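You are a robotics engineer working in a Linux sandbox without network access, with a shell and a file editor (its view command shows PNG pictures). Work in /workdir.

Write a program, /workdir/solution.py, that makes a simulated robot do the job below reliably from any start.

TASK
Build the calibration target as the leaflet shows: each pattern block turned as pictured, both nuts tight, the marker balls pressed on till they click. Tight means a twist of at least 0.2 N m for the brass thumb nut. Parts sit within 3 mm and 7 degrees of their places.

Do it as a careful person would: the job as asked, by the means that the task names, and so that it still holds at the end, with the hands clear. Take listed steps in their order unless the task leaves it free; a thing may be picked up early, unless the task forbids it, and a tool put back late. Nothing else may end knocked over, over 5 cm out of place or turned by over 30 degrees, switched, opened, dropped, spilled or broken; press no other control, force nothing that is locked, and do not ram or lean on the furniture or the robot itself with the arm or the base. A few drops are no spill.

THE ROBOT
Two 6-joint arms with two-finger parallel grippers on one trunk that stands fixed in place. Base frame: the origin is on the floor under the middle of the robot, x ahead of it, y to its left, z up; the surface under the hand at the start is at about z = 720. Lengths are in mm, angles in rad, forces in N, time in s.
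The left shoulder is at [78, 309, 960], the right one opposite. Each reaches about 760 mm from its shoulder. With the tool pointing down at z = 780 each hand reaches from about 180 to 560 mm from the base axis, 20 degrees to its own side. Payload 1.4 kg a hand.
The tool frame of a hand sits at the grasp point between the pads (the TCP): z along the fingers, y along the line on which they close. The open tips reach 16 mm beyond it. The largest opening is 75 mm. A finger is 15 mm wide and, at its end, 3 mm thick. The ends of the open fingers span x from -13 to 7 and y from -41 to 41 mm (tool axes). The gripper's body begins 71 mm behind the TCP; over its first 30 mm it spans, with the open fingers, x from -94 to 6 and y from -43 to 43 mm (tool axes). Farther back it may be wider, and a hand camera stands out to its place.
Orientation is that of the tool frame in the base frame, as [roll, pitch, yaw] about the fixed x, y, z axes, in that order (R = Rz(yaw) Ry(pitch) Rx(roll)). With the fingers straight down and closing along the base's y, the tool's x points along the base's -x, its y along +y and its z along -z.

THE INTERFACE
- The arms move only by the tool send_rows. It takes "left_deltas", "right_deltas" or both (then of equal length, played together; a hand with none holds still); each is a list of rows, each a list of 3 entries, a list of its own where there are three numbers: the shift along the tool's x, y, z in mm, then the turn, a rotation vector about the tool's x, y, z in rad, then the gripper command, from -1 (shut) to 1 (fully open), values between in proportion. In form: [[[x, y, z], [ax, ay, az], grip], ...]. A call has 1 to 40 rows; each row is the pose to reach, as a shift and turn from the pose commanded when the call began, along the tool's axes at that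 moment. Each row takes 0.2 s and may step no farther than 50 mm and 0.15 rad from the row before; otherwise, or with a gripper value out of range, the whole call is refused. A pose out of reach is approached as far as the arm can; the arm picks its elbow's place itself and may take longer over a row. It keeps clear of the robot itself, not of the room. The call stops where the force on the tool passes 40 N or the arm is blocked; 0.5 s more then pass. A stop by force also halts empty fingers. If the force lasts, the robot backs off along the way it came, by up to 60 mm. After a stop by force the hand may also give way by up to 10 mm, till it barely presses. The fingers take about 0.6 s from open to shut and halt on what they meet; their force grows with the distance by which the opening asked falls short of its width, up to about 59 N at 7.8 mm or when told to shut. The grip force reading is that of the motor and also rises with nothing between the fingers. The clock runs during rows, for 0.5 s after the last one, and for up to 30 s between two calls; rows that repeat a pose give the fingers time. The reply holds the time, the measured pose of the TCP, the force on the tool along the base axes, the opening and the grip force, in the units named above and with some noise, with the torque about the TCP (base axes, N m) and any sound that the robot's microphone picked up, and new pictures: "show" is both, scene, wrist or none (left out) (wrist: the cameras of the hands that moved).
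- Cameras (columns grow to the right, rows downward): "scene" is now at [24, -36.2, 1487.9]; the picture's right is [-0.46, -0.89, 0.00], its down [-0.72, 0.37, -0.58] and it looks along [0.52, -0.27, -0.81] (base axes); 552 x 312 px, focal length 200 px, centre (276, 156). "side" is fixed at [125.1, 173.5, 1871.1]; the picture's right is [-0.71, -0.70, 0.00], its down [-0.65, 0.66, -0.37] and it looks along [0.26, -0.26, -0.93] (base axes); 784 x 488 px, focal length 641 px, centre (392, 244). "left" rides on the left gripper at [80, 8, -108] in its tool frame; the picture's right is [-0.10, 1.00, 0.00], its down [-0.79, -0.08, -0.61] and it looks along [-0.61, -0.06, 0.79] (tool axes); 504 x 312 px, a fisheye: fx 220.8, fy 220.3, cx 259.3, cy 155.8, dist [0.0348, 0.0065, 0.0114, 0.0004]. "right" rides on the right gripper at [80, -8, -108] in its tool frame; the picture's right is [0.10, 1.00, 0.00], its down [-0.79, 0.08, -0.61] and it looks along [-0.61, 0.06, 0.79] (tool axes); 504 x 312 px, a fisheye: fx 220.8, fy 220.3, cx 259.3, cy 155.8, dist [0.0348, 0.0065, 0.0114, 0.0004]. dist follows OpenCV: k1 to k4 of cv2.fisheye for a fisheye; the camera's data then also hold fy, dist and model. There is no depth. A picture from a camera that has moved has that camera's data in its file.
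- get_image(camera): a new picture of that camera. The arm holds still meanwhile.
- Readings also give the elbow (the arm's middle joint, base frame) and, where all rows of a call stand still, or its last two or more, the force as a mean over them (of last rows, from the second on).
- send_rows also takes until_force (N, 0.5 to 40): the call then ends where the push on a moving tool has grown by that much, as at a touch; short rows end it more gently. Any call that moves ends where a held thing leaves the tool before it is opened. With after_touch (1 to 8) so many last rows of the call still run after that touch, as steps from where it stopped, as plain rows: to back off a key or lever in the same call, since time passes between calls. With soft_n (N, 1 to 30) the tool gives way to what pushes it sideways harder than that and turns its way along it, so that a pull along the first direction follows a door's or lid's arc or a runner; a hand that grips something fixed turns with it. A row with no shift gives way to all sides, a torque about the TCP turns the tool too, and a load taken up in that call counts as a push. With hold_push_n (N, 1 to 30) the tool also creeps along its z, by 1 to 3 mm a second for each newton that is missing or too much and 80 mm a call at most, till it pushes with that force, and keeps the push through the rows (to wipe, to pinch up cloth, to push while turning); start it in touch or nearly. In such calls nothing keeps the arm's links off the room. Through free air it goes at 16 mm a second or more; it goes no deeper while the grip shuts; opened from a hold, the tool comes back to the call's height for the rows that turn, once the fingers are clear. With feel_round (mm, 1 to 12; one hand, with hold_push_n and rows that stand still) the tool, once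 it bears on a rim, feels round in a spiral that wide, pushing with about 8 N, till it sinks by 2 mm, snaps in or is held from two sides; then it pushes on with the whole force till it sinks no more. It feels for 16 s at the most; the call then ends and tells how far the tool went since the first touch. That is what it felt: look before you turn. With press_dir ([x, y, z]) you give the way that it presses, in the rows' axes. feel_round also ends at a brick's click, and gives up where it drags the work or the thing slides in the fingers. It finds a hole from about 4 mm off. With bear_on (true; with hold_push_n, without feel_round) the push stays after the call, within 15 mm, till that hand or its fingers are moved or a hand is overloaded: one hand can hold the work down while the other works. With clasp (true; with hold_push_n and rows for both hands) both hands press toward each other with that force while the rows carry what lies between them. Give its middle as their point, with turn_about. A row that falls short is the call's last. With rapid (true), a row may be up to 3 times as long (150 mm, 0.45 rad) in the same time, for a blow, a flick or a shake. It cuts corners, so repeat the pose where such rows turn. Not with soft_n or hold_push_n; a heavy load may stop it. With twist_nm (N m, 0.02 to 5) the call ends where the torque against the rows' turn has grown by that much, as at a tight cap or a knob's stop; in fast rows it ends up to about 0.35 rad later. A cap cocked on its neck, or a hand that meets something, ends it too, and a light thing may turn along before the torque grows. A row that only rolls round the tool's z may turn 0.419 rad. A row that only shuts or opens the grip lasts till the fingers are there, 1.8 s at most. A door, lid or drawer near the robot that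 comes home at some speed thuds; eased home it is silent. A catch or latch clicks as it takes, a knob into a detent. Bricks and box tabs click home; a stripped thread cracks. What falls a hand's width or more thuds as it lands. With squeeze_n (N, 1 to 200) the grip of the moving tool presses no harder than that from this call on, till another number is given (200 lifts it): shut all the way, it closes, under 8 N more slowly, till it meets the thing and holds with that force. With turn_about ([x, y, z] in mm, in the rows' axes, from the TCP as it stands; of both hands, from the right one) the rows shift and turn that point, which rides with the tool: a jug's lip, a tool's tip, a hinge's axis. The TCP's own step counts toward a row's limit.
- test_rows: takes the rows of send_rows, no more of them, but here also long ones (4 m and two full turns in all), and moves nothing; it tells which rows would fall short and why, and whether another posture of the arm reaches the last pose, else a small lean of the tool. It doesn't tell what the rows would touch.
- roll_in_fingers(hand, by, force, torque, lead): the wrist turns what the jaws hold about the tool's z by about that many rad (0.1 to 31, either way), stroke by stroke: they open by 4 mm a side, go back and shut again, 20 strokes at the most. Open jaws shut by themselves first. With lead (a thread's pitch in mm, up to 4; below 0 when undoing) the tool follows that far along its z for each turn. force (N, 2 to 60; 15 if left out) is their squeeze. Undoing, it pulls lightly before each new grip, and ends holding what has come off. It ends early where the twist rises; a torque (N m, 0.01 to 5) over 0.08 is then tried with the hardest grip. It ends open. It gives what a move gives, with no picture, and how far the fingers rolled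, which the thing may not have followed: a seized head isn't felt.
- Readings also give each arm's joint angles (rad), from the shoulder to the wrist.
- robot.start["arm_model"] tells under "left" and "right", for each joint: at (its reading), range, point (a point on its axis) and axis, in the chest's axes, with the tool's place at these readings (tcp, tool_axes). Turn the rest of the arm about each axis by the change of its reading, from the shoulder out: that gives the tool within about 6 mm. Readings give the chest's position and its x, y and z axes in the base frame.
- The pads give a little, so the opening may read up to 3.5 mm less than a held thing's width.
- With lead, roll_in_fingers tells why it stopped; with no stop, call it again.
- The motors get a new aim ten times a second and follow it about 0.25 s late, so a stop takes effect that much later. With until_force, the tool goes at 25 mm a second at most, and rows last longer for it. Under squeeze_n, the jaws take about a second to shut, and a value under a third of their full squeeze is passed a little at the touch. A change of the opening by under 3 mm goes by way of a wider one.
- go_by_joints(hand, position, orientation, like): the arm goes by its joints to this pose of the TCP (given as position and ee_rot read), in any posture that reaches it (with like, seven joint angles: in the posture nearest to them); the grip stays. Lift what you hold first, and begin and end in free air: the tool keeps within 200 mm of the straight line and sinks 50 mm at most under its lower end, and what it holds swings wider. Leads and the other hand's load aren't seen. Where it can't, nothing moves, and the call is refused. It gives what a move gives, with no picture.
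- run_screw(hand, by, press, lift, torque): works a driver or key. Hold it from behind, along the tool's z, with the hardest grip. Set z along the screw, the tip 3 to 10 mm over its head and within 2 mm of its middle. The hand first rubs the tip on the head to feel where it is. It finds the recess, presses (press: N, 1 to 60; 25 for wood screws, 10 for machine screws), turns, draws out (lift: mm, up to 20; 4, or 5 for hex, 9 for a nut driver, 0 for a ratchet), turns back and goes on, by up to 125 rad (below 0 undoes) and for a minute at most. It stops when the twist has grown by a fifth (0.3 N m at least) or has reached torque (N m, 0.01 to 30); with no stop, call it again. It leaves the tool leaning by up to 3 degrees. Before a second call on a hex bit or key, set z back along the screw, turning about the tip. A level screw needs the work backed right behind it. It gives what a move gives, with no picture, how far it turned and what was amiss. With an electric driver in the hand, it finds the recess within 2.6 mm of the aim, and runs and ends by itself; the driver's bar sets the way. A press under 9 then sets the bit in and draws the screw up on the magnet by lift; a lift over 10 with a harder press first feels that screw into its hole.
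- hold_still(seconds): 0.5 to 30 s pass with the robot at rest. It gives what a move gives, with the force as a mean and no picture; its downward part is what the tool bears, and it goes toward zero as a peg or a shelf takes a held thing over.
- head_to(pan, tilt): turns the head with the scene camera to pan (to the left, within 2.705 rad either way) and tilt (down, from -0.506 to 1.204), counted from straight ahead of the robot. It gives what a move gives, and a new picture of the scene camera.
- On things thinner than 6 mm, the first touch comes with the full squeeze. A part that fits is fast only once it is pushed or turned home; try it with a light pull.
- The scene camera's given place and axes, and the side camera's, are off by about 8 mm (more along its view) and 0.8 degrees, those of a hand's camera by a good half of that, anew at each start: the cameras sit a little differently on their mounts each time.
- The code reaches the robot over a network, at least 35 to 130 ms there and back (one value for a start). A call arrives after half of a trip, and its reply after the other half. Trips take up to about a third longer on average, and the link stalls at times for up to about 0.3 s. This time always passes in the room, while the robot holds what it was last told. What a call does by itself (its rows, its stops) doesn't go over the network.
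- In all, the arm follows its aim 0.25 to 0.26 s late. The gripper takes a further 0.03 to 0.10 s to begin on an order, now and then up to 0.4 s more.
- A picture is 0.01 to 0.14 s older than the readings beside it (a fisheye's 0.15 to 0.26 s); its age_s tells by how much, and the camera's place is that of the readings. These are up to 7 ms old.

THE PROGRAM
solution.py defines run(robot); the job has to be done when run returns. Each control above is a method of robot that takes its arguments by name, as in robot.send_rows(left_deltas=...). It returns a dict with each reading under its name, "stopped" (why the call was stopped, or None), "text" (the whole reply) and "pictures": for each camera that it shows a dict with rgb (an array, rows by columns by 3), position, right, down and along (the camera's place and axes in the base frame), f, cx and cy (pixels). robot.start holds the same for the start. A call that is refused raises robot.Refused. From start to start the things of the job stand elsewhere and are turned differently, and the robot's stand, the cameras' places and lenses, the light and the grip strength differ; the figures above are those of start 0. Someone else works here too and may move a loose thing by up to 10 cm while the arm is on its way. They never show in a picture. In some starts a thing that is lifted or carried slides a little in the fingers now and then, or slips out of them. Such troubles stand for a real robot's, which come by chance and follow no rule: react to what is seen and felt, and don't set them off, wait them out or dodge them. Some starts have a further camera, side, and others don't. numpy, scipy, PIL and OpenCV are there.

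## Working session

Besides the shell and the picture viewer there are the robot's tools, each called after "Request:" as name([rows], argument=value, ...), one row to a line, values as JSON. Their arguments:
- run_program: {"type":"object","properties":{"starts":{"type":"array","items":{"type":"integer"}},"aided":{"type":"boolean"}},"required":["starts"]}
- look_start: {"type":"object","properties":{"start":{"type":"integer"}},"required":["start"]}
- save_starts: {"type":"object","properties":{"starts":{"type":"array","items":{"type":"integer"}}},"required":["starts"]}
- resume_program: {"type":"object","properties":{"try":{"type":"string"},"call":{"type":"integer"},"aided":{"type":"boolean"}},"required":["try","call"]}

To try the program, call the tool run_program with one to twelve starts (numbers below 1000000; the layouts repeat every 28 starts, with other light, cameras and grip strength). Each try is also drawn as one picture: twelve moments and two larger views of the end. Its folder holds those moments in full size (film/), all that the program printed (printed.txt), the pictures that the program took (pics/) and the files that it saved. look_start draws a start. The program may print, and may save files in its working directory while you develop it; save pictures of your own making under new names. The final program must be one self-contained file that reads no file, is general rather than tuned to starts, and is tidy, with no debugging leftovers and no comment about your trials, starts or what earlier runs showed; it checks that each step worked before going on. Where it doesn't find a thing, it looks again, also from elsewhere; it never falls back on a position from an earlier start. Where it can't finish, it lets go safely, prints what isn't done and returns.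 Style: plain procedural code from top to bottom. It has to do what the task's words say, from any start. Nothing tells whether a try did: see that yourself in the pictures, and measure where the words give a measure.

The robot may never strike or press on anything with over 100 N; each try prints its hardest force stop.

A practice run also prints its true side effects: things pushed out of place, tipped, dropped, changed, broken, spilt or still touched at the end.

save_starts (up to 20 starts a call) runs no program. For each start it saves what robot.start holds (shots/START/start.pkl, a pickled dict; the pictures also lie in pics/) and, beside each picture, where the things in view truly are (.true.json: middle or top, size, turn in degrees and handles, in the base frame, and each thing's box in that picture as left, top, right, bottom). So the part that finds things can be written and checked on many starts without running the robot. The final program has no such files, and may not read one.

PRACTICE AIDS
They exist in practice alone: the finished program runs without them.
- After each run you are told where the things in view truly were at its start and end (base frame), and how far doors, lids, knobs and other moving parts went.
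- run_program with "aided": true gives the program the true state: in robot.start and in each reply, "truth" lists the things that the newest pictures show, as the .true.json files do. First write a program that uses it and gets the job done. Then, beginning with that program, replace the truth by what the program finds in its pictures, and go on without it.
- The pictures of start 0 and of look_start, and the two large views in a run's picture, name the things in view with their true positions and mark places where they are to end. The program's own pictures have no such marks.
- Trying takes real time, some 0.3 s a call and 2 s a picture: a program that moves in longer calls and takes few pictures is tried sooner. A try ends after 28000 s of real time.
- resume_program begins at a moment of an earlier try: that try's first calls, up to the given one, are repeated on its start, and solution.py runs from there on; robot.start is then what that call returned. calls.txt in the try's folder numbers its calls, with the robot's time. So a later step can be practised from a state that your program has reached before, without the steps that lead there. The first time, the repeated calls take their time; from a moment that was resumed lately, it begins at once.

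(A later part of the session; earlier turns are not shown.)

```bash
cd /workdir && cat src/h_plan.py
```

```text
# ---------------------------------------------------------------- keeping clear

GRID_CORNER, GRID_SIZE = np.array([100, -750]), np.array([850, 1500])


def relief(bodies, margin):
    """Heights of the bodies on a 1 mm grid, each body widened by the margin."""
    heights = np.full(GRID_SIZE, TABLE, np.float32)
    hulls = [apply(T, part.centre + part.corners) for T, shapes in bodies + job.keep_off for part in shapes]
    for corners in sorted(hulls, key=lambda corners: corners[:, 2].max()):
        outline = cv2.convexHull((corners[:, :2] - GRID_CORNER).round().astype(np.int32)[:, ::-1].copy())
        cv2.fillConvexPoly(heights, outline, corners[:, 2].max())
        cv2.polylines(heights, [outline], True, corners[:, 2].max(), 2 * margin)
    return heights


def clearances(heights, P):
    cells = np.clip((P[..., :2] - GRID_CORNER).round().astype(int), 0, GRID_SIZE - 1)
    return P[..., 2] - heights[cells[..., 0], cells[..., 1]]


def headroom(heights, T, points):
    """How far the points of a body at T are above a relief at the least."""
    return clearances(heights, apply(T, points)).min()


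def cloud(shapes, step):
    """The shapes' corners, and points about a step apart on the lines between them."""
    points = [part.centre + np.linspace(a, b, int(norm(b - a) / step) + 2)
              for part in shapes for a, b in combinations(part.corners, 2)]
    points = np.concatenate(points)
    return np.r_[corners_of(shapes), points[np.unique((points / step).round(), axis=0, return_index=True)[1]]]


FINGER_CLOUD, HAND_CLOUD, WRIST_CLOUD = cloud(FINGERS[1], 9), cloud(HAND + HEEL_ROOM, 22), cloud(WRIST_ROOM, 25)


def finger_cloud(opening):
    finger = FINGER_CLOUD + Y * opening / 2
    return np.r_[finger, finger * [1, -1, 1]]


def eased(n):
    return (1 - np.cos(np.pi * np.arange(1, n + 1) / n)) / 2


def climb(arm, T, start, end):
    """Postures for a straight move between two heights above T."""
    n = int(abs(end - start) / 9) + 2 if abs(end - start) > 1 else 0
    return [reachable_joints(arm, shift(Z * (start + (end - start) * s)) @ T) for s in eased(n)]


def route(arm, goal):
    """Postures that lead up, across and down to the goal, as low as the things in between allow."""
    start, heights = arm.local, np.maximum(relief(bodies_but(arm.load) + ARM_BOARD, 18), TABLE + 14)
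    points = np.r_[finger_cloud(max(arm.gap, arm.opening)), HAND_CLOUD]
    if arm.load:
        points = np.r_[points, apply(arm.load.local, cloud(arm.load.shapes, 12))]
    for level in np.arange(min(start[2, 3], goal[2, 3], 1000), 1001, 8):
        up, down = max(level - start[2, 3], 0), max(level - goal[2, 3], 0)
        A, B = shift(Z * up) @ start, shift(Z * down) @ goal
        a, b = reachable_joints(arm, A), reachable_joints(arm, B)
        n = int(max(norm((B - A)[:3, 3]) / 24, np.abs(b - a).max() / 0.08)) + 3
        across = [a + (b - a) * s for s in eased(n)]
        if all(headroom(heights, true_pose(arm.name, q, job.errors), points) > 16 for q in [a] + across):
            break
    return climb(arm, start, 0, up) + across + climb(arm, goal, down, 0)


def travel(arm, goal):
    for other in job.arms.values():
        if other is not arm:
            park(other)
    arm.parked, job.bound = False, goal
    must(follow(arm, route(arm, goal), rest=4), f"the {arm.name} arm was stopped")


def lookout(arm, reach, height, inward, turn, tilt):
    """A tool pose given from the arm's shoulder; angles count toward the other arm."""
    s = -SIDE[arm.name]
    return tool_pose(shoulder(arm.name) + rz(s * inward) @ [reach, 0, height - 960], s * (inward + turn), tilt)


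def park(arm):
    if not arm.parked:
        arm.parked = follow(arm, route(arm, lookout(arm, 255, 950, -0.1, 0.3, 0.1)))


# ---------------------------------------------------------------- choosing grips

TILTS = 44
IMPOSSIBLE = Record(cost=np.inf)
FOR_SEATING, FOR_MOVING, FOR_FALLEN = range(3)


def grip_points(kind, colour):
    """Where a part may be held: a frame on it, how far beyond the TCP that lies, a surcharge, and the hold's grade."""
    point = Z * KINDS[kind].grip
    if kind == "post":
        heights = sorted({max(SHAFT[colour] - 45, point[2]), SHAFT[colour] - 12})
        points = [(shift(Z * z), 10, 0.002 * z, FOR_SEATING) for z in heights]
        points += [(shift(Z * heights[0]), 16, 1.5, FOR_SEATING)]
        return points + [(shift(Z * z), 10, 1.5, FOR_FALLEN) for z in (10, 26)]
    points = [(shift(point), 10, 0.0, FOR_SEATING), (shift(point), 13, 1.0, FOR_SEATING)]
    if kind == "bar":
        points += [(shift(point + X * x), 10, 0.7, FOR_SEATING) for x in (-40, 40)]
        points += [(pose(rx(cant), point + Z), 10, 0.2, FOR_MOVING) for cant in (-0.25, 0.25)]
        points += [(pose(rx(k * np.pi / 2), [x, 0, 7]) @ shift(Z * (6.5 if k % 2 else 4)), 10 + shy, shy / 4 + 0.1, FOR_FALLEN)
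                   for k, x, shy in product((1, 2, 3), (-75, -52, 52, 75), (0, 5))]
    elif kind == "ball":
        points += [(pose(rx(cant), point), 10, 2.0, FOR_FALLEN) for cant in (-0.6, -0.3, 0.3, 0.6)]
    else:
        points += [(shift(2 * part_shapes(kind, colour)[0].centre - point - Z), 10, 1.5, FOR_FALLEN)]
    return points


@cache
def holds_on(kind, colour, purpose):
    """Every hold on a part: a key that like holds share, a surcharge, and the tool's pose in the part's frame."""
    sides, alike, holds = KINDS[kind].sides, KINDS[kind].alike, []
    for (n, (frame, depth, surcharge, grade)), step in product(enumerate(grip_points(kind, colour)), range(TILTS)):
        grip = frame @ tool_pose([0, 0, 0], 0, 2 * np.pi * step / TILTS) @ shift(-Z * depth)
        holds += [((n, side % (sides // alike), step), surcharge, pose(rz(np.pi / 2 + 2 * np.pi * side / sides)) @ grip)
                  for side in range(sides) if grade <= purpose]
    keys, surcharges, poses = zip(*holds)
    return keys, np.array(surcharges), np.array(poses)


def strain(arm, T):
    """A cost that grows toward the joints' ends and toward a straight elbow."""
    q = joints_for(arm, T)
    room, bend = min((q - JOINT_LOW).min(), (JOINT_HIGH - q).min()), q[2] - FOREARM_BEND
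    return 0.004 / room ** 2 + 0.15 / bend ** 3 if room > 0.055 and bend > 0.3 and abs(q[4]) < 1.25 else np.inf


def surroundings(*left_out, overhead=ARM_BOARD):
    return {margin: relief(bodies_but(*left_out) + overhead, margin) for margin in (2, 7, 15)}


def crowding(around, T, opening):
    """A cost for the hand being near other things."""
    fingers = finger_cloud(opening)
    if headroom(around[2], T, fingers) < 0.5 or headroom(around[7], T, HAND_CLOUD) < 4:
        return np.inf
    if T[2, 0] > 0.3 and headroom(around[15], shift(apply(T, -WRIST_TO_TOOL)), WRIST_CLOUD) < 0:
        return np.inf
    return 0.25 * (headroom(around[7], T, fingers) < 0.5) + 0.25 * (headroom(around[15], T, HAND_CLOUD) < 14)


def effort(arm, tool, thing, T, around, plays):
    """The cost of holding a thing that is at T, and the play by which the jaws then open.
    It is higher near the poses at which the present step has gone wrong."""
    kind, cost = KINDS[thing.kind], strain(arm, tool)
    if cost == np.inf:
        return cost, 0
    cost, play = min((cost + crowding(around, tool, kind.width + play) + 0.08 * (plays[0] - play), play) for play in plays)
    if cost == np.inf or room_to_move(joints_for(arm, shift(Z * 35) @ tool)) < 0.01:
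        return np.inf, 0
    sight = np.linspace((tool @ arm.mount)[:3, 3], T[:3, 3] + Z * (kind.rim + 4), 30)[:-6]
    cost += 0.5 * (headroom(around[2], np.eye(4), sight) < 0)
    for other in job.mishaps:
        cost += 0.6 * np.exp(-norm((tool - other)[:2, 3] / 40) ** 2 - 8 * np.sum((tool - other)[:3, :3] ** 2))
    return cost, play


def grips(thing, T, around, seating=False):
    """The ways to hold a thing that is at T: the cheapest one for each arm and key."""
    purpose = FOR_SEATING if seating else FOR_MOVING if thing.upright else FOR_FALLEN
    keys, surcharges, poses = holds_on(thing.kind, thing.colour, purpose)
    tools, ways, plays = T @ poses, {}, [8] if seating else [16, 9]
    tilt, cant = np.arctan2(-tools[:, 2, 0], -tools[:, 2, 2]), tools[:, 2, 1]
    for arm in job.arms.values():
        askew = wrap(heading_of(tools.transpose(1, 2, 0)) - bearing(arm.name, T[:3, 3]))
        costs = surcharges + (tilt - 0.25) ** 2 + 0.04 * askew ** 2 + 10 * cant ** 2
        if seating and KINDS[thing.kind].catch < 1.5:
            costs += 12 * np.maximum(tilt - 0.45, 0) ** 2
        level = np.abs(cant) < (0.3 if thing.upright else 0.55)
        usable = np.flatnonzero(level & (np.abs(askew) < 2.2) & (tilt > -0.8) & (tilt < 1.05))
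        for k in usable[np.argsort(costs[usable])]:
            best = ways.get((arm.name, keys[k]), IMPOSSIBLE).cost
            if costs[k] < best:
                cost, play = effort(arm, tools[k], thing, T, around, plays)
                if costs[k] + cost < best:
                    ways[arm.name, keys[k]] = Record(cost=costs[k] + cost, arm=arm, grip=poses[k], play=play)
    return ways


def best_move(here, there, care):
    """The cheapest hold that works at both ends; care is the weight of the second end."""
    moves = [Record(cost=0.6 * here[key].cost + care * there[key].cost, pick=here[key], drop=there[key])
             for key in here if key in there]
    return min(moves, key=lambda move: move.cost, default=IMPOSSIBLE)


def aslant(ways):
    """The ways to put a part down if it may lean by up to two steps, from where it drops flat."""
    wider = {}
    for ((hand, (n, side, step)), way), off in product(ways.items(), range(-2, 3)):
        key, cost = (hand, (n, side, (step + off) % TILTS)), way.cost + 0.1 * off ** 2
        if cost < wider.get(key, IMPOSSIBLE).cost:
            wider[key] = Record(cost=cost, grip=way.grip)
    return wider


def laid(thing, R):
    """A part's pose, so turned, on a spot of the table."""
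    return pose(R, -np.r_[R[:2] @ thing.shapes[0].centre, (corners_of(thing.shapes) @ R[2]).min()])


def ways_to_lie(thing):
    """A part's poses on a spot of the table, in up to three groups: upright, on its side, upside down."""
    toppled = ry(-1.38 if thing.kind == "ball" else -np.pi / 2)
    sides = [toppled @ rz(k * np.pi / 2) for k in range(4 if thing.kind == "block" else 1)]
    groups = [[np.eye(3)], sides, [ry(np.pi)]][:{"bar": 1, "post": 2, "ball": 2}.get(thing.kind, 3)]
    return [[laid(thing, R) for R in group] for group in groups]


def free_spots(thing, hands, lies, reserved=()):
    """Places with room round them on the part of the table that the kit covers, the handiest first."""
    spots = np.array(list(product(range(285, 600, 25), np.arange(*job.kit_span, 25), [TABLE])))
    awkward = sum(np.abs(norm((spots - shoulder(hand))[:, :2]) - 380) for hand in hands)
    spots = spots[np.argsort(norm(spots - place_of(thing)[:3, 3]) + 3 * awkward)]
    yaws = np.arange(0, 2 * np.pi / (KINDS[thing.kind].alike if abs(lies[0][2, 2]) > 0.5 else 1) - 0.01, np.pi / 6)
    for margin in (26, 12) if thing.upright else (70, 45, 26, 12):
        heights = relief(bodies_but(thing) + list(reserved), margin)
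        for (x, y, _), yaw, lie in product(spots, yaws, lies):
            T = on_table(x, y, yaw) @ lie
            if all(250 < reach_of(hand, T) < 540 for hand in hands) \
                    and headroom(heights, T, thing.footprint) > -0.5 and on_known_table(apply(T, thing.footprint)):
                yield Record(on=None, local=T)


def on_known_table(P):
    return P[:, 0].min() > 230 and job.kit_span[0] < P[:, 1].min() and P[:, 1].max() < job.kit_span[1]


def stations(thing, hands, lies, reserved):
    """Some places where a part may wait: empty sockets for an upright post, else spots on the table."""
    upright = lean_of(lies[0]) < 0.3
    if thing.kind == "post" and upright:
        return [seat for seat in job.seats if seat.kind == "post" and not seat.filled]
    teams = [[hand] for hand in SIDE if hand in hands] + [list(SIDE)]
    count = 144 // KINDS[thing.kind].sides if upright else 48
    return [spot for team in teams for spot in islice(free_spots(thing, team, lies, reserved), count)]


def plan_detour(thing, here, there, around, reserved=()):
    """A move to a place from which the thing's seat is reached well. A part that can't be stood up at once
    is laid so that the next move can bring it nearer to upright."""
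    best = IMPOSSIBLE
    for lies in ways_to_lie(thing) if here else []:
        onward = {}
        for goal in stations(thing, {hand for hand, _ in here}, lies, reserved):
            ways = grips(thing, place_of(goal), around)
            drops = ways if thing.upright or goal.on else aslant(ways)
            move, rest = best_move(here, drops, 0.6), min(best_move(ways, there, 1.5).cost, 100)
            cost = move.cost + rest + norm((place_of(goal) - place_of(thing))[:3, 3]) / 2000
            if cost < best.cost:
                best = Record(cost=cost, pick=move.pick, drop=move.drop, goal=goal)
            for key, way in drops.items():
                onward[key] = Record(cost=min(way.cost + rest, onward.get(key, IMPOSSIBLE).cost))
        if best.cost < (np.inf if thing.upright else 3.5):
            break
        there = onward
    return best


def plan_move(thing, seat):
    """The move that takes a thing to its seat, or else to a place where it can be gripped anew."""
    around = surroundings(thing)
    here, there = grips(thing, place_of(thing), around), grips(thing, place_of(seat), around, seating=True)
    if not thing.upright and thing.kind != "post":
        return plan_detour(thing, here, there, around)
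    move = Record(**vars(best_move(here, there, 1.5)), goal=seat)
    if here and there and move.cost > 0.6 * cheapest(here) + 1.5 * cheapest(there) + 0.7:
        detour = plan_detour(thing, here, there, around)
        if detour.cost + 0.4 < move.cost:
            return detour
    return move


def cheapest(ways):
    return min((way.cost for way in ways.values()), default=np.inf)


DRAWN_BACK = shift(-Z * 80)


def plan_handover(thing):
    """How one hand can pick up the overturned bar and hold it out so that the other takes it from its top side."""
    around, best, hand = surroundings(thing), IMPOSSIBLE, np.r_[finger_cloud(48), HAND_CLOUD]
    ways = sorted(grips(thing, place_of(thing), around).values(), key=lambda way: way.cost)
    for way, heading, tilt in product(ways, (-np.pi / 2, np.pi / 2), (0.2, 0.5)):
        taker = next(arm for arm in job.arms.values() if arm is not way.arm)
        grip = tool_pose(Z * KINDS[thing.kind].grip, heading, tilt) @ shift(-Z * 10)
        apart = norm(apply(way.grip, hand)[:, None] - apply(grip, hand)).min() if way.cost < best.cost else 0
        if apart < 18:
            continue
        facing = Rotation.align_vectors([SIDE[taker.name] * Y], [(way.grip - grip)[:3, 2]])[0].as_matrix()
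        for x, swing, roll in product((340, 420), (-0.3, 0, 0.3), np.arange(0, 6.2, 0.3)):
            T = pose(rz(swing) @ ry(roll) @ facing, [x, 0, 920])
            cost = way.cost + 10 / apart
            for (arm, held), back in product(((way.arm, way.grip), (taker, grip)), (DRAWN_BACK, np.eye(4))):
                if cost < best.cost:
                    cost += strain(arm, T @ held @ back) + crowding(around, T @ held @ back, 48)
            if cost < best.cost:
                best = Record(cost=cost, pick=way, arm=taker, grip=grip, place=T)
    return best


def plan_rake(thing):
    """How a hand that lies on its side can draw a part nearer, or out from under the board that carries the arms,
    with its lower fingertip on the part's far edge."""
    T, around, best = place_of(thing), surroundings(thing, overhead=[]), IMPOSSIBLE
    corners, board = apply(T, corners_of(thing.shapes)), relief(ARM_BOARD, 3)
    middle, top = (corners.min(0) + corners.max(0)) / 2, corners[:, 2].max()
    walls = ConvexHull(corners[:, :2] - middle[:2]).equations
    for arm, turn in product(job.arms.values(), np.linspace(-0.75, 0.75, 11)):
        heading, opening = (bearing(arm.name, middle) + turn, 50.0) if middle[0] > 260 else (np.pi + turn, 16.0)
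        out = rz(heading) @ X
        extent = 1 / (walls[:, :2] @ out[:2] / -walls[:, 2]).max()
        lane = [headroom(around[2 if far < 40 else 7], shift(-out * far) @ T, thing.footprint) > -4
                and middle[0] - out[0] * far > min(middle[0], 260) for far in range(10, 121, 10)]
        way = -out * 10 * (lane + [False]).index(False)
        for side, tilt, overlap in product((-1, 1), (0.9, 1.0, 1.1, 1.2), (12, 6, 0)) if norm(way) >= 30 else []:
            tool = tool_pose([*(middle + out * (extent + overlap))[:2], top], heading, tilt) \
                @ pose(rz(side * np.pi / 2)) @ shift([0, side * (opening / 2 + 2.5), -16])
            hand = apply(tool, np.r_[finger_cloud(opening), HAND_CLOUD])
            if clearances(board, np.r_[hand[hand[:, 2] > TABLE + 90], hand + way]).min() < 0:
                continue
            cost = sum(strain(arm, P) + crowding(around, P, opening) for P in (tool, shift(way) @ tool))
            cost += min(strain(arm, shift(way + Z * 50) @ tool), 1.5) / 2
            cost += extent / 10 + tilt + turn ** 2 - overlap / 8 - norm(way) / 30
            if cost < best.cost:
                best = Record(cost=cost, arm=arm, grip=inv(T) @ tool, way=way, opening=opening)
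    return best


# ---------------------------------------------------------------- choosing where to work

def swept(A, B, margin=0):
    """The ground that the plate covers on its way from A to B, as a body."""
    corners = corners_of(job.plate.shapes[:1])
    corners += np.sign(corners) * [margin, margin, 0]
    return np.eye(4), [solid("plate", np.r_[apply(A, corners), apply(B, corners)])]


def loose_parts():
    return [t for t in job.things if t.kind in KINDS and t.on is None and t.local is not None]


def gap_to(body, thing):
    """Roughly, the distance over the table between a convex body and a thing."""
    part = body[1][0]
    walls = part.planes[np.abs(part.planes[:, 2]) < 0.1]
    P = apply(inv(body[0]) @ place_of(thing), thing.footprint) - part.centre
    return (P @ walls[:, :3].T + walls[:, 3]).max(1).min()


def in_the_way(A, B):
    """The loose parts that the plate would meet or crowd on its way from A to B."""
    way, end = swept(A, B), swept(B, B)
    return [part for part in loose_parts() if gap_to(way, part) < 12 or gap_to(end, part) < 24]


def reach_of(hand, T):
    return norm((T[:3, 3] - shoulder(hand))[:2])


def share_out(seats, plate_pose):
    """Gives each seat a part so that one arm reaches both as easily as can be; returns the cost."""
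    parts = [t for t in job.things if t.kind in KINDS]
    costs = np.full((len(seats), len(parts)), 1e6)
    for (i, seat), (j, part) in product(enumerate(seats), enumerate(parts)):
        if (seat.kind, seat.colour) == (part.kind, part.colour):
            ends = [plate_pose @ seat.local] + ([place_of(part)] if part.local is not None else [])
            costs[i, j] = min(sum(np.exp((reach_of(hand, T) - 620) / 45) for T in ends) for hand in SIDE)
    rows, columns = linear_sum_assignment(costs)
    for i, j in zip(rows, columns):
        seats[i].part = parts[j]
    return costs[rows, columns].sum()


def work_place(seats):
    """Where the plate should lie so that the arms reach all seats and can turn the nuts from straight above."""
    now, options = settled(place_of(job.plate)), []
    for x, y in product(range(425, 500, 15), range(-180, 181, 15)):
        T = on_table(x, y, yaw_of(now))
        cost = sum(np.exp((min(reach_of(hand, T @ shift([*stud, 0])) for hand in SIDE) - 435) / 15) for stud in STUDS)
        if cost < 20:
            way = swept(now, T)
            cost += share_out(seats, T) + 0.7 * len(in_the_way(now, T))
            cost += 0.5 * max(min(gap_to(swept(now, now), job.rack), 20) - gap_to(way, job.rack), 0)
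            cost += 0.04 * max(50 - gap_to(swept(T, T), job.rack), 0) + 0.004 * norm((T - now)[:3, 3])
            options.append((cost, T))
    T = min(options, key=lambda option: option[0])[1]
    share_out(seats, T)
    return T


def widest_stroke(seat):
    """The arm that can turn a nut farthest in one go, and the headings from which and to which it turns."""
    around, best = surroundings(seat.part), (None, 0, 0)
    for arm in job.arms.values():
        first = None
        for heading in bearing(arm.name, place_of(seat)[:3, 3]) + np.arange(1.8, -1.81, -0.1):
            T = nut_grip(seat, heading, 5)
            free = room_to_move(joints_for(arm, T)) > 0.08 and crowding(around, T, 42) == 0
            first = (heading if first is None else first) if free else None
            if free and first - heading > best[1] - best[2]:
                best = arm, first, heading
    return best


def nut_grip(seat, heading, height):
    """The upright tool with its fingertips so high above the nut's seat."""
    return tool_pose(place_of(seat)[:3, 3] + Z * height, heading, 0) @ shift([1.5, 0, -17])
```

```bash
cd /workdir && cat src/j_do.py
```

```text
# ---------------------------------------------------------------- keeping track

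def look_round(arm, free=True):
    """A view, with the plate and rack placed as it shows them. Only a hand that touches nothing is calibrated on."""
    view = look(arm)
    view.lacks = []
    for thing in (job.rack, job.plate):
        if norm((place_of(thing) - arm.local)[:3, 3]) < 330:
            loosen(thing, 0.3, 0.002)
            if see_landmark(view, thing, free) is False and not see_landmark(view, thing, free, slack=12):
                view.lacks.append(thing.kind)
    return view


def rely_on(view, thing):
    """Makes sure that the plate or rack is where the view was expected to show it."""
    if thing.kind in view.lacks:
        job.astray.append(thing)
        raise Setback(f"the {thing.kind} doesn't show where it was")


LOOK_ALIKES = {"block": [pose(rz(k * np.pi / 2)) for k in (1, 2, 3)], "bar": [shift(Y * 20), shift(-Y * 20)]}


def see_waiting(view, thing):
    """Checks that a part is still where it was, and gives its pose as the view shows it."""
    T = place_of(thing)
    if thing.on is not None:
        fit = see_part(view, thing, T, SEATED)
        if not fit.good:
            rely_on(view, thing.on)
        if fit.gone:
            lose(thing, False)
            raise Setback(f"the {thing.kind} doesn't show where it was")
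        return fit.pose if fit.good else T
    fit = see_part(view, thing, resting(thing, T), STANDING)
    if not fit.good:
        lose(thing, True)
        if thing.upright:
            search([view], thing, square(T, 230))
        raise Setback(f"the {thing.colour} {thing.kind} has moved")
    rivals = [see_part(view, thing, fit.pose @ change, SEATED) for change in LOOK_ALIKES.get(thing.kind, []) if thing.upright]
    best = max([fit] + [rival for rival in rivals if rival.share > fit.share + 0.05], key=lambda fit: fit.share)
    put(thing, best.pose)
    must(best is fit and norm((fit.pose - T)[:3, 3]) < 25, f"the {thing.colour} {thing.kind} lies otherwise than thought")
    return thing.local


def see_neighbours(view, T):
    """Places the loose parts round a place as a view shows them; tells whether they all are about where they were."""
    moves = [0]
    for thing in loose_parts():
        was = thing.local
        if norm((was - T)[:2, 3]) < 200:
            fit = see_part(view, thing, resting(thing, was), STANDING)
            if fit.good and fit.share > 0.8:
                put(thing, resting(thing, fit.pose))
            elif fit.gone:
                search([view], thing, square(was, 140))
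            moves.append(norm((thing.local - was)[:2, 3]))
    return max(moves) < 20


def holds(arm, thing):
    width = KINDS[thing.kind].width
    return (width - 4.5 if thing.upright else 0.52 * width) < arm.gap < width + 4


def see_load(arm, free=True):
    """Looks at the held part, which may have slid or swung in the fingers."""
    thing = arm.load
    must(holds(arm, thing), f"the {thing.kind} has slipped out")
    view = look_round(arm, free)
    prior, pads = arm.local @ thing.gripped, pads_of(arm)
    fit = see_part(view, thing, prior, HELD, pads)
    if free and fit.share < 0.85:
        swung = [pads @ pose(ry(a)) @ inv(pads) @ prior for a in (0, -0.12, 0.12, -0.24, 0.24)]
        slid = max((see_part(view, thing, T, SLID, pads) for T in swung), key=lambda fit: fit.count * fit.share)
        if slid.share > max(fit.share + 0.15, 0.6) and slid.count > fit.count + 8:
            dbg('SLID %.2f/%d %.2f/%d' % (fit.share, fit.count, slid.share, slid.count), show(inv(pads) @ slid.pose @ inv(prior) @ pads))
            fit, thing.gripped = slid, inv(arm.local) @ slid.pose
    put(thing, fit.pose if fit.good else prior, arm)
    return view


def sits(view, seat, thing):
    """Whether the view shows a part upright in a seat."""
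    T = place_of(seat) @ shift(Z * KINDS[seat.kind].rest)
    fit = see_part(view, thing, T, RESTING)
    local = inv(T) @ fit.pose
    dbg('sits', '%.2f/%d' % (fit.share, fit.count), show(local))
    return fit.good and fit.share > 0.77 and norm(local[:2, 3]) < 2 and -5 < local[2, 3] < 2 and lean_of(local) < 0.06 \
        and (seat.kind != "level" or marks_show(view, thing, fit.pose) > 0)


# ---------------------------------------------------------------- picking up and putting down

def home_in(arm, goal, aim):
    """Brings the open hand down to a grip, and anew while it is off; aim tells from a view where the tool should be."""
    bias = np.zeros(3)
    for slack in (0.8, 1.0, 1.2, 1.4, 1.6):
        come_down(arm, shift(bias) @ goal)
        miss = (aim(look_round(arm, False)) - arm.local)[:3, 3]
        dbg('grip miss', rz(-heading_of(goal)) @ miss)
        if all(np.abs(rz(-heading_of(goal)) @ miss) < slack * np.array([2.8, 3.5, 2.2])):
            return
        bias = np.clip(bias + 0.6 * miss, -5, 5)
    raise Setback("the hand doesn't get to its place")


def pads_of(arm):
    """A level frame between the pads, its y along the line on which they close."""
    return pose(rz(heading_of(arm.local)), apply(arm.local, Z * 10))


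def see_between_fingers(view, thing, sizes):
    fit = see_part(view, thing, place_of(thing), sizes, pads_of(view.arm))
    return fit.pose if fit.good else place_of(thing)


def pick_up(thing, way):
    arm, grip = way.arm, way.grip
    tool = place_of(thing) @ grip
    over = max(top_of(thing) - tool[2, 3], 0) + 30
    arm.opening = KINDS[thing.kind].width + way.play
    travel(arm, shift(Z * (over + 35)) @ tool)
    view = look_round(arm)
    T = see_waiting(view, thing)
    must(see_neighbours(view, T), "a part has moved")
    glide(arm, shift(Z * over) @ T @ grip, 5)
    home_in(arm, see_waiting(look_round(arm), thing) @ grip, lambda view: see_between_fingers(view, thing, SEATED) @ grip)
    set_fingers(arm, 0, squeeze_n=200)
    must(holds(arm, thing), f"the grip missed the {thing.kind}")
    view = look_round(arm, False)
    centred = shift(-arm.local[:3, 1] * (inv(arm.local) @ place_of(thing) @ grip)[1, 3]) @ place_of(thing)
    put(thing, centred, arm)
    put(thing, see_between_fingers(view, thing, GRIPPED), arm)
    arm.load, thing.gripped, job.sounds = thing, thing.local, ""
    dbg('gripped', arm.gap, show(thing.local @ grip))
    glide(arm, shift(Z * 20) @ arm.local, 3, rest=0)


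def top_of(thing):
    return apply(place_of(thing), corners_of(thing.shapes))[:, 2].max()


def let_go(arm):
    """Opens the fingers a little and lifts them off the part."""
    thing, T = arm.load, place_of(arm.load)
    ease(arm)
    set_fingers(arm, KINDS[thing.kind].width + 8)
    put(thing, T, job.plate if gap_to(swept(*[settled(place_of(job.plate))] * 2), thing) < 0 else None)
    arm.load = None
    glide(arm, shift(Z * (top_of(thing) + 35 - arm.local[2, 3])) @ arm.local, 5)


def set_down(arm, T):
    thing = arm.load
    T = shift(Z * (TABLE - apply(T, corners_of(thing.shapes))[:, 2].min())) @ T
    travel(arm, shift(Z * 40) @ T @ inv(thing.local))
    must(see_neighbours(see_load(arm), T), "a part has moved")
    follow(arm, line(arm, arm.local, shift(-Z * 3) @ T @ inv(thing.local), 3))
    let_go(arm)
    fit = see_part(look_round(arm), thing, resting(thing, place_of(thing)), STANDING)
    put(thing, fit.pose)
    if fit.share < 0.7 or not thing.upright or lean_of(T) > 0.3:
        lose(thing, False)


# ---------------------------------------------------------------- seating a part

ASTRAY = 7.0  # a part so far beside its seat isn't pressed


def see_miss(arm, seat, free):
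    """How the held part stands to a seat: the level way that it lacks, how far its ends are turned off, its height."""
    see_load(arm, free)
    goal, lever = place_of(seat) @ arm.load.spin, KINDS[seat.kind].lever
    local = inv(goal) @ place_of(arm.load)
    dbg('  at', show(inv(place_of(seat)) @ place_of(arm.load) @ inv(arm.load.spin)), np.round(job.reply[arm.name + '_wrist_force']), job.sounds)
    return Record(way=-goal[:3, :2] @ local[:2, 3], skew=max(abs(yaw_of(local)) * lever - 0.4, 0),
                  height=local[2, 3] + lever * abs(local[2, 1]))


def press_home(arm, seat, miss):
    """Pushes a part that has entered its seat down till it can only drop home."""
    kind = KINDS[seat.kind]
    for _ in range(4):
        if miss.height < kind.rest + 1.5 or norm(miss.way) > ASTRAY:
            break
        nudge(arm, -Z * (miss.height - kind.rest + 3))
        miss = see_miss(arm, seat, False)
    return miss.height < (kind.rim + kind.rest) / 2 and norm(miss.way) < ASTRAY


def snap_on(arm, seat, miss):
    """Presses a ball that is on its pin straight down, harder and harder, till it clicks."""
    for _ in range(7):
        if clicked():
            return True
        if norm(miss.way) > ASTRAY:
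            break
        nudge(arm, 0.5 * miss.way - Z * max(miss.height, 0), 1.8)
        miss = see_miss(arm, seat, False)
    ease(arm)
    return clicked()


def over_rim(arm, seat, up):
    """The tool's pose with the held part so far above the rim of its seat."""
    return shift(Z * (KINDS[seat.kind].rim + up)) @ place_of(seat) @ arm.load.spin @ inv(arm.load.local)


def line_up(arm, seat, aside):
    """Holds the part just over its seat, so far aside. Sticking joints don't make small moves sideways,
    so the hand comes down anew until it is near enough."""
    kind, bias = KINDS[seat.kind], rz(heading_of(arm.local)) @ X
    for hops in range(12):
        come_down(arm, shift(bias + aside) @ over_rim(arm, seat, 4))
        miss = see_miss(arm, seat, True)
        if norm(miss.way + aside) + miss.skew < kind.catch + 0.15 * hops:
            return miss
        bias += 0.4 * (miss.way + aside + Z * np.clip(kind.rim + 3.5 - miss.height, -3, 3))
    raise Setback(f"the {seat.kind} doesn't line up")


def plunge(arm, seat, miss):
    """Lowers a part that is lined up. If it lands on the rim, tells how it stands there."""
    rim = KINDS[seat.kind].rim
    for beyond in (4.5, 3, 3):
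        nudge(arm, -Z * (max(miss.height - rim, 0) + beyond))
        miss = see_miss(arm, seat, False)
        if miss.height < rim - 3 or clicked():
            return None if (snap_on if seat.kind == "ball" else press_home)(arm, seat, miss) else miss
    return miss


def insert(arm, seat):
    """Puts the held part into a seat; tells whether it went in. The part may truly lie a little off where it is seen,
    mostly along the line of sight: each landing on the rim rules out some of these errors."""
    travel(arm, over_rim(arm, seat, 32))
    rely_on(see_load(arm), job.plate)
    errors = np.array(list(product(np.linspace(-5, 5, 41), np.linspace(-2, 2, 17), [0])))
    odds = np.exp(-norm(errors / [1.2, 0.4, 1]))
    errors = errors @ rz(heading_of(arm.local)).T
    for _ in range(8):
        aim = line_up(arm, seat, -errors[odds.argmax()])
        landing = plunge(arm, seat, aim)
        if landing is None:
            return True
        for tried in (aim, landing):
            odds *= 1 - 0.65 * np.exp(-(norm(errors - tried.way) / KINDS[seat.kind].catch) ** 2)
        dbg('RETRY', seat.kind, -errors[odds.argmax()])
        low = arm.local
        glide(arm, shift(Z * (over_rim(arm, seat, 7) - low)[2, 3]) @ low, 4, rest=1)
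        if clicked():
            glide(arm, low, 2)
            return True
    return False


# ---------------------------------------------------------------- moves and setbacks

PATIENCE = 8  # setbacks in one step


def put_aside(arm):
    """Sets the held part down on a free spot, as it lies in the fingers now: upright if that can be done."""
    thing, around, alike = arm.load, surroundings(arm.load), KINDS[arm.load.kind].alike
    for lies in ways_to_lie(thing) + [[laid(thing, place_of(thing)[:3, :3])]]:
        poses = [spot.local @ pose(rz(2 * np.pi * k / alike))
                 for spot in islice(free_spots(thing, [arm.name], lies), 60) for k in range(alike)]
        costs = [effort(arm, T @ inv(thing.local), thing, T, around, [16])[0] for T in poses]
        if min(costs, default=np.inf) < np.inf:
            return set_down(arm, poses[np.argmin(costs)])
    raise Setback(f"no place to put the {thing.kind} down")


def take(thing, move):
    """Begins a planned move."""
    tool = place_of(thing) @ move.pick.grip; dbg('MOVE', thing.kind, thing.colour, move.pick.arm.name, round(move.cost, 2), 'tilt', round(np.degrees(np.arctan2(-tool[2, 0], -tool[2, 2]))), show(place_of(thing))[[0, 1, 5]], '->', show(place_of(move.goal))[[0, 1, 2]], 'clock', job.reply['clock'], 'cpu', round(time.process_time()))
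    thing.goal, thing.spin = move.goal, move.drop.grip @ inv(move.pick.grip)
    pick_up(thing, move.pick)


def overturned(thing):
    return thing.kind == "bar" and thing.local is not None and lean_of(place_of(thing)) > 0.7


def turn_over(thing):
    """Passes the overturned bar from one hand to the other, which then holds it right side up."""
    plan = plan_handover(thing)
    if plan.cost == np.inf:
        lose(thing, False)
        raise Setback(f"no way to turn the {thing.kind} over")
    giver, taker, thing.goal = plan.pick.arm, plan.arm, None
    dbg('HANDOVER', giver.name, plan.cost, show(plan.place), joints_for(giver, plan.place @ plan.pick.grip), joints_for(taker, plan.place @ plan.grip))
    pick_up(thing, plan.pick)
    travel(giver, plan.place @ plan.pick.grip @ DRAWN_BACK)
    taker.opening, taker.parked = 48.0, False
    must(follow(taker, route(taker, plan.place @ plan.grip @ DRAWN_BACK)), f"the {taker.name} arm was stopped")
    glide(giver, plan.place @ plan.pick.grip)
    for back in (40, 16, 0):
        fit = see_part(look(taker), thing, place_of(thing), HELD_OUT)
        follow(taker, line(taker, taker.local, fit.pose @ plan.grip @ shift(-Z * back), 4))
    set_fingers(taker, 0, squeeze_n=200)
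    taken = holds(taker, thing)
    free = giver if taken else taker
    set_fingers(free, 48)
    if taken:
        giver.load, taker.load, thing.upright = None, thing, True
        put(thing, see_part(look(taker), thing, taker.local @ inv(plan.grip), SLID, taker.local).pose, taker)
        thing.gripped = thing.local
    glide(free, free.local @ DRAWN_BACK, 5)
    must(taken, f"the {thing.kind} wasn't taken over")


def deliver(arm):
    """Takes the held part to where it was bound, or puts it aside if it doesn't go there."""
    thing, goal = arm.load, arm.load.goal
    if goal is None:
        put_aside(arm)
    elif goal.on is None:
        thing.goal = None
        set_down(arm, goal.local @ thing.spin)
    elif insert(arm, goal):
        let_go(arm)
        if not (clicked() if thing.kind == "ball" else sits(look_round(arm), goal, thing)):
            lose(thing, False)
            raise Setback(f"the {thing.kind} doesn't sit right")
        put(thing, place_of(goal), job.plate)
        goal.filled = goal.part is thing
    else:
        thing.goal = None
        raise Setback(f"the {thing.kind} doesn't go in")


def back_off(arm):
    """Frees a hand after a setback and lifts it, with what it still holds."""
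    if arm.load and not holds(arm, arm.load):
        lose(arm.load, False)
        arm.load = None
    if not arm.load and arm.opening == 0:
        set_fingers(arm, arm.gap + 10)
    if not arm.parked:
        follow(arm, climb(arm, arm.local, 0, np.clip(900 - arm.local[2, 3], 5, 60)))


def persist(step, *arguments):
    """Repeats a step until it says that it is done."""
    job.mishaps = []
    for _ in range(30):
        try:
            while job.astray:
                regain(job.astray[-1])
                job.astray.pop()
            for arm in job.arms.values():
                if arm.load:
                    deliver(arm)
            if step(*arguments):
                return
        except Setback as why:
            print("setback:", why)
            dbg('SETBACK', why)
            for arm in job.arms.values():
                back_off(arm)
            job.mishaps.append(job.bound)
            if len(job.mishaps) == PATIENCE:
                break
    raise Setback("too many setbacks")


# ---------------------------------------------------------------- the leaflet's steps

def pulled(arm, T, force):
    """The pose to command so that the soft arm, at T, pulls with a force."""
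    q = joints_for(arm, T)
    return forward(arm.name, q + give(arm, q, force))


def rake(thing, plan):
    """Draws a part over the table to where it can be gripped. The hand comes and leaves over the end of that way."""
    arm, turned = plan.arm, place_of(thing)[:3, :3]
    arm.opening, entry = plan.opening, shift(plan.way + Z * 50) @ place_of(thing) @ plan.grip
    dbg('RAKE', thing.kind, arm.name, plan.cost, show(place_of(thing)), plan.way, joints_for(arm, place_of(thing) @ plan.grip))
    travel(arm, entry)
    try:
        for up in (30, 20, 8):
            tool = pose(turned, see_waiting(look_round(arm), thing)[:3, 3]) @ plan.grip
            dbg('rake at', show(inv(tool) @ arm.local))
            glide(arm, shift(Z * up) @ tool, 4)
        before, n = place_of(thing), int(norm(plan.way) / 4)
        force = plan.way / norm(plan.way) - 2.5 * Z
        send(arm, [pulled(arm, tool, force * share) for share in eased(8)] + [pulled(arm, tool, force)] * 2)
        dbg('rake on', (arm.local - tool)[:3, 3], look(arm) and 0)
        send(arm, [pulled(arm, shift(plan.way * share) @ tool, force) for share in [*eased(n), 1, 1]])
        dbg('rake end', (arm.local - tool)[:3, 3], look(arm) and 0)
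        ease(arm)
        put(thing, shift(plan.way) @ before)
        glide(arm, shift(Z * 30) @ arm.local, 5, rest=0)
    finally:
        glide(arm, entry, 5)
    lose(thing, True)
    if thing.upright and search([look_round(arm)], thing, square(before, 160)):
        must(norm((place_of(thing) - before)[:2, 3]) > 15, f"the {thing.kind} didn't come along")


def pull_plate(now, goal):
    """Slides the plate toward the goal by the rib between two pockets."""
    way, around, options = (goal - now)[:3, 3], surroundings(job.plate), []
    dbg('PULL', show(now), show(goal))
    for arm, y, tilt in product(job.arms.values(), (-23, 23), (0.2, 0.3, 0.45, 0.6, 0.72)):
        grip = tool_pose([-62, y, DECK + 1.5], 0, tilt) @ shift([-6, 0, -17])
        lever = abs(np.cross([-62, y, 0], way)[2]) / norm(way)
        cost = sum(strain(arm, T @ grip) + crowding(around, T @ grip, 32) for T in (now, goal))
        options.append((cost + 8 * (tilt - 0.3) ** 2 + lever / 100, arm, grip))
    cost, arm, grip = min(options, key=lambda option: option[0])
    must(cost < np.inf, "no way to grip the plate")
    arm.opening = 32.0
    travel(arm, shift(Z * 55) @ now @ grip)
    view = look_round(arm)
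    rely_on(view, job.plate)
    must(see_neighbours(view, goal), "a part has moved")
    glide(arm, shift(Z * 24) @ place_of(job.plate) @ grip, 4)
    rely_on(look_round(arm), job.plate)
    home_in(arm, place_of(job.plate) @ grip, lambda _: place_of(job.plate) @ grip)
    set_fingers(arm, 0, squeeze_n=200)
    dbg('rib', arm.gap, show(inv(place_of(job.plate) @ grip) @ arm.local))
    must(9 < arm.gap < 15, "the grip missed the plate's rib")
    start, force = arm.local, 12 * way / norm(way)
    path = [shift(way * share) @ start for share in np.linspace(0, 1, int(norm(way) / 5) + 2)]
    path = path[:1] * 4 + [T for T in path if apply(pulled(arm, T, force), HAND_CLOUD)[:, 0].min() > 172]
    shares = [0.25, 0.5, 0.75] + [1] * (len(path) + 1) + [0.75, 0.5, 0.25, 0]
    send(arm, [pulled(arm, T, force * share) for T, share in zip(path + path[-1:] * 8, shares)])
    job.pulls += 1
    note_landmark(job.plate, arm.local @ inv(start) @ now, 8, 0.06)
    ease(arm)
    set_fingers(arm, 32)
    glide(arm, shift(Z * 80) @ arm.local)
    rely_on(look_round(arm), job.plate)


def place_plate(goal):
    """Brings the plate within easy reach, having cleared its way."""
    now = settled(place_of(job.plate))
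    if norm((goal - now)[:3, 3]) < 14 + 9 * job.pulls:
        return True
    for seat in job.seats:
        thing = seat.part
        if thing.local is None and thing.last is not None:
            find_again(seat)
        if overturned(thing):
            turn_over(thing)
            return False
        if any(thing is other for other in in_the_way(now, goal)):
            around = surroundings(thing)
            there = grips(thing, goal @ seat.local, surroundings(*job.things), seating=True)
            move = plan_detour(thing, grips(thing, place_of(thing), around), there, around, [swept(now, goal, 14)])
            if move.cost < np.inf:
                take(thing, move)
                return False
    pull_plate(now, goal)
    return False


def seat_part(seat):
    thing = seat.part
    if not seat.filled and thing.local is None:
        find_again(seat)
    if seat.filled:
        return True
    if overturned(thing):
        turn_over(thing)
        return False
    T, move = place_of(thing), plan_move(thing, seat)
    far = thing.upright and T[2, 3] < TABLE + 6 and min(reach_of(hand, T) for hand in SIDE) > 480
    low = thing.on is None and top_of(thing) < TABLE + 45
    raking = plan_rake(thing) if low and (move.cost == np.inf or far and move.pick.cost > 1.4) else IMPOSSIBLE
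    if raking.cost < (np.inf if move.cost == np.inf else -0.4):
        rake(thing, raking)
    elif move.cost < np.inf:
        take(thing, move)
    else:
        lose(thing, True)
        raise Setback(f"no way to grip the {seat.kind}")
    return False


def twist_on(arm):
    return job.reply[arm.name + "_torque"][2]


def turn_hand(arm, seat, headings, heights, pace):
    n = int(max(abs(headings[1] - headings[0]) / pace, abs(heights[1] - heights[0]) / 2.5)) + 2
    return [joints_for(arm, nut_grip(seat, *step)) for step in np.linspace(*zip(headings, heights), n)]


def tighten(seat):
    """Runs a nut down with a light grip, stroke by stroke, and tries after each whether a hard grip meets resistance."""
    arm, first, last = widest_stroke(seat)
    must(first - last > 1.0, "no room to turn the nut")
    arm.opening, heading, idle, twists = 42.0, first, [], [0]
    travel(arm, nut_grip(seat, first, 45))
    rely_on(look_round(arm), job.plate)
    glide(arm, nut_grip(seat, first, 18), 4)
    for _ in range(int(70 / (first - last - 0.4))):
        view = look_round(arm)
        rely_on(view, job.plate)
        fit = see_part(view, seat.part, place_of(seat) @ shift(Z * 2), RESTING)
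        height = (inv(place_of(seat)) @ fit.pose)[2, 3]
        dbg('nut height', round(height, 1))
        if max(twists) > 0.33 and height < 1.3:
            glide(arm, shift(Z * 35) @ arm.local, 5)
            return True
        back = turn_hand(arm, seat, (heading, first), (18, 18), 0.135) + turn_hand(arm, seat, (first, first), (18, 7), 1)
        must(follow(arm, back), "the hand was stopped")
        set_fingers(arm, 0, squeeze_n=22)
        must(holds(arm, seat.part), "the grip missed the nut")
        heading = last + 0.5
        must(follow(arm, turn_hand(arm, seat, (first, heading), (5, 5), 0.12)), "the hand was stopped")
        idle.append(twist_on(arm))
        set_fingers(arm, 0, squeeze_n=200)
        twists = []
        for turn in (0.15, 0.07, 0.07, 0.07, 0.07, 0.07):
            follow(arm, turn_hand(arm, seat, (heading, heading - turn), (5, 5), 0.05))
            heading -= turn
            twists.append(twist_on(arm) - min(np.median(idle), 0.1))
            if not 0.12 < twists[-1] < 0.42:
                break
        dbg('stroke', idle[-1], np.round(twists, 2).tolist(), arm.gap, show(inv(nut_grip(seat, heading, 5)) @ arm.local))
        ease(arm)
        set_fingers(arm, 42)
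    seat.filled = False
    lose(seat.part, False)
    raise Setback("the nut doesn't get tight")


def fit_part(seat):
    return seat_part(seat) and (seat.kind != "nut" or tighten(seat))


def build():
    """Goes through the leaflet."""
    find_kit()
    job.seats = leaflet_steps()
    persist(place_plate, work_place(job.seats))
    for seat in job.seats:
        persist(fit_part, seat)
        seat.done = True


def run(robot):
    set_up(robot)
    try:
        build()
    except (Setback, robot.Refused, ValueError) as why:
        print("stopped:", why)
        print("not done:", ", ".join(f"{seat.colour} {seat.kind}" for seat in job.seats if not seat.done) or "everything")
    for arm in job.arms.values():
        try:
            if arm.load:
                put_aside(arm)
        except (Setback, robot.Refused) as why:
            print("while letting go:", why)
        park(arm)
```

```bash
cd /workdir && cat dev/e.sh; cat dev/x20.py; cat dev/xr.py; cat dev/xg.py; cat mk.sh final.sh; ls; ls tries | tail -30
```

```text
#!/bin/bash
# e.sh RUN_START from to : main events
f=$(ls -d /workdir/runs/0${1%_*}_start${1#*_})
awk -v a=${2:-0} -v b=${3:-99999} '{n=substr($1,2)+0} n>=a && n<=b' $f/dbg.txt | grep -E "MOVE|DROP|SETBACK|FOUND|fallen|PULL|RAKE|GAVE|RETRY|SLID|!!" | sed 's/  */ /g; s/clock.*//' | cut -c1-${4:-130}

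# dev: shove parts under the robot's board, to practise getting them back
PATIENCE = 5
_seat_part = seat_part
def seat_part(seat):
    thing = seat.part; stage = getattr(thing, 'hidden', 0); thing.hidden = stage + 1
    if stage == 0 and thing.local is not None:
        around = surroundings(thing); here = grips(thing, place_of(thing), around); H = relief(bodies_but(thing), 30); moves = []
        rng = np.random.default_rng(int(job.reply['clock'])); want = rng.uniform(-330, 120)
        for y, yaw in product(range(-340, 141, 40), (0, .25, -.25)):
            goal = Record(on=None, local=on_table(248, y, yaw))
            if headroom(H, goal.local, thing.footprint) > -.5:
                m = best_move(here, grips(thing, goal.local, around), 1); moves.append((m.cost + abs(y - want) / 200, Record(**vars(m), goal=goal)))
        if moves and min(c for c, m in moves) < np.inf:
            take(thing, min(moves, key=lambda m: m[0])[1]); return False
    if stage == 1 and thing.local is not None and thing.on is None and thing.local[0, 3] < 260:
        real = thing.local; put(thing, shift(-X * 70) @ real); plan = plan_rake(thing); put(thing, real)
        if plan.cost < np.inf:
            arm, tool, back = plan.arm, real @ plan.grip, -plan.way * 76 / plan.way[0]; arm.opening = 16.
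            travel(arm, shift(Z * 40) @ tool); look_round(arm); glide(arm, shift(Z * 8) @ tool, 4); force = back / norm(back) - 2.5 * Z
            send(arm, [pulled(arm, tool, force * s) for s in eased(8)] + [pulled(arm, shift(back * s) @ tool, force) for s in [*eased(20), 1, 1]])
            ease(arm); glide(arm, shift(back + Z * 22) @ tool, 4); glide(arm, shift(Z * 40) @ tool); dbg('!! SHOVED', thing.kind, back)
    return _seat_part(seat)
def fit_part(seat):
    return seat.kind in ('post', 'ball') or seat.colour in ('orange', 'purple', 'yellow') or seat_part(seat)
CAP = 800

# dev: go on from a logged moment; RESUME = (folder, call)
def find_kit():
    f = open('/workdir/runs/%s/log.pkl' % RESUME[0], 'rb'); L = [pickle.load(f) for _ in range(RESUME[1] + 2)]
    s = L[-1]['state']; job.errors, job.doubt, job.kit_span, job.ncalls = s['errors'], s['doubt'], s['span'], RESUME[1]
    for h in SIDE: job.arms[h].mount = s['mounts'][h]
    take_readings(job.reply)
    for k, c, *_ in s['things']: new_thing(k, c)
    for t, (_, _, on, local, more) in zip(job.things, s['things']):
        t.on, t.local = job.arms[on] if on in SIDE else None if on is None else job.things[on], local; vars(t).update(more)
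        if on in SIDE: t.on.load, t.goal = t, None
    job.plate, job.rack = job.things[:2]
    job.keep_off.append(((s.get('leaflet') or [[x['state']['things'][0][3] for x in L[1:] if x['state']['things']][0] @ pickle.load(open('/workdir/tmp/leaflets.pkl', 'rb'))[int(RESUME[0].split('start')[1]) % 28]])[0], LEAFLET))
    job.first_rack = [x['state']['things'][:2] for x in L[1:] if x['state']['things']][0]
    for arm in job.arms.values():
        arm.opening = 0.0 if arm.load else arm.gap; relax(arm)
    job.bound = np.eye(4)
def build():
    find_kit(); job.seats = leaflet_steps(); goal = work_place(job.seats)
    for seat in job.seats:
        for t in job.things:
            if t.on is job.plate and t.kind == seat.kind and norm((t.local - seat.local)[:3, 3]) < 1:
                other = [s for s in job.seats if s.part is t][0]; other.part, seat.part, seat.filled = seat.part, t, True
    if not any(seat.filled for seat in job.seats) and norm((goal - place_of(job.plate))[:2, 3]) > 40: persist(place_plate, goal)
    for seat in [seat for seat in job.seats if not seat.filled][:RESUME[2]]:
        persist(fit_part, seat)
        seat.done = True

# dev: go on with the next step after a failed one
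class GiveUp(Exception): pass
_persist, _find_again = persist, find_again
def find_again(seat):
    try: _find_again(seat)
    except Setback as why:
        if 'to be found' in str(why): raise GiveUp(why)
        raise
def persist(step, *a):
    if step is fit_part and a[0].kind == 'ball' and not any(s.kind == 'post' and s.filled and norm((s.local - a[0].local)[:2, 3]) < 1 for s in job.seats): return
    try: _persist(step, *a)
    except (Setback, GiveUp) as why:
        dbg('!! GAVE UP', why); print('GAVE UP', why)
        for arm in job.arms.values():
            if arm.load: put_aside(arm)
#!/bin/bash
cat /workdir/src/[a-z]_*.py /workdir/dev/xb.py "$@" > /workdir/solution.py
python3 /workdir/dev/check.py
#!/bin/bash
# clean build: src without dbg lines -> $1 (default solution.py)
python3 - "${1:-/workdir/solution.py}" <<'P'
import glob,re,sys
parts=[''.join(l for l in open(f) if 'dbg(' not in l).strip('\n') for f in sorted(glob.glob('/workdir/src/[a-z]_*.py'))]
s='\n\n\n'.join(parts)+'\n'
compile(s,'x','exec'); open(sys.argv[1],'w').write(s); print(s.count('\n'),'lines; longest',max(map(len,s.split('\n'))))
P
dev
final.sh
mk.sh
pics
runs
shots
solution.py
src
start0
tmpls: cannot access 'tries': No such file or directory
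```

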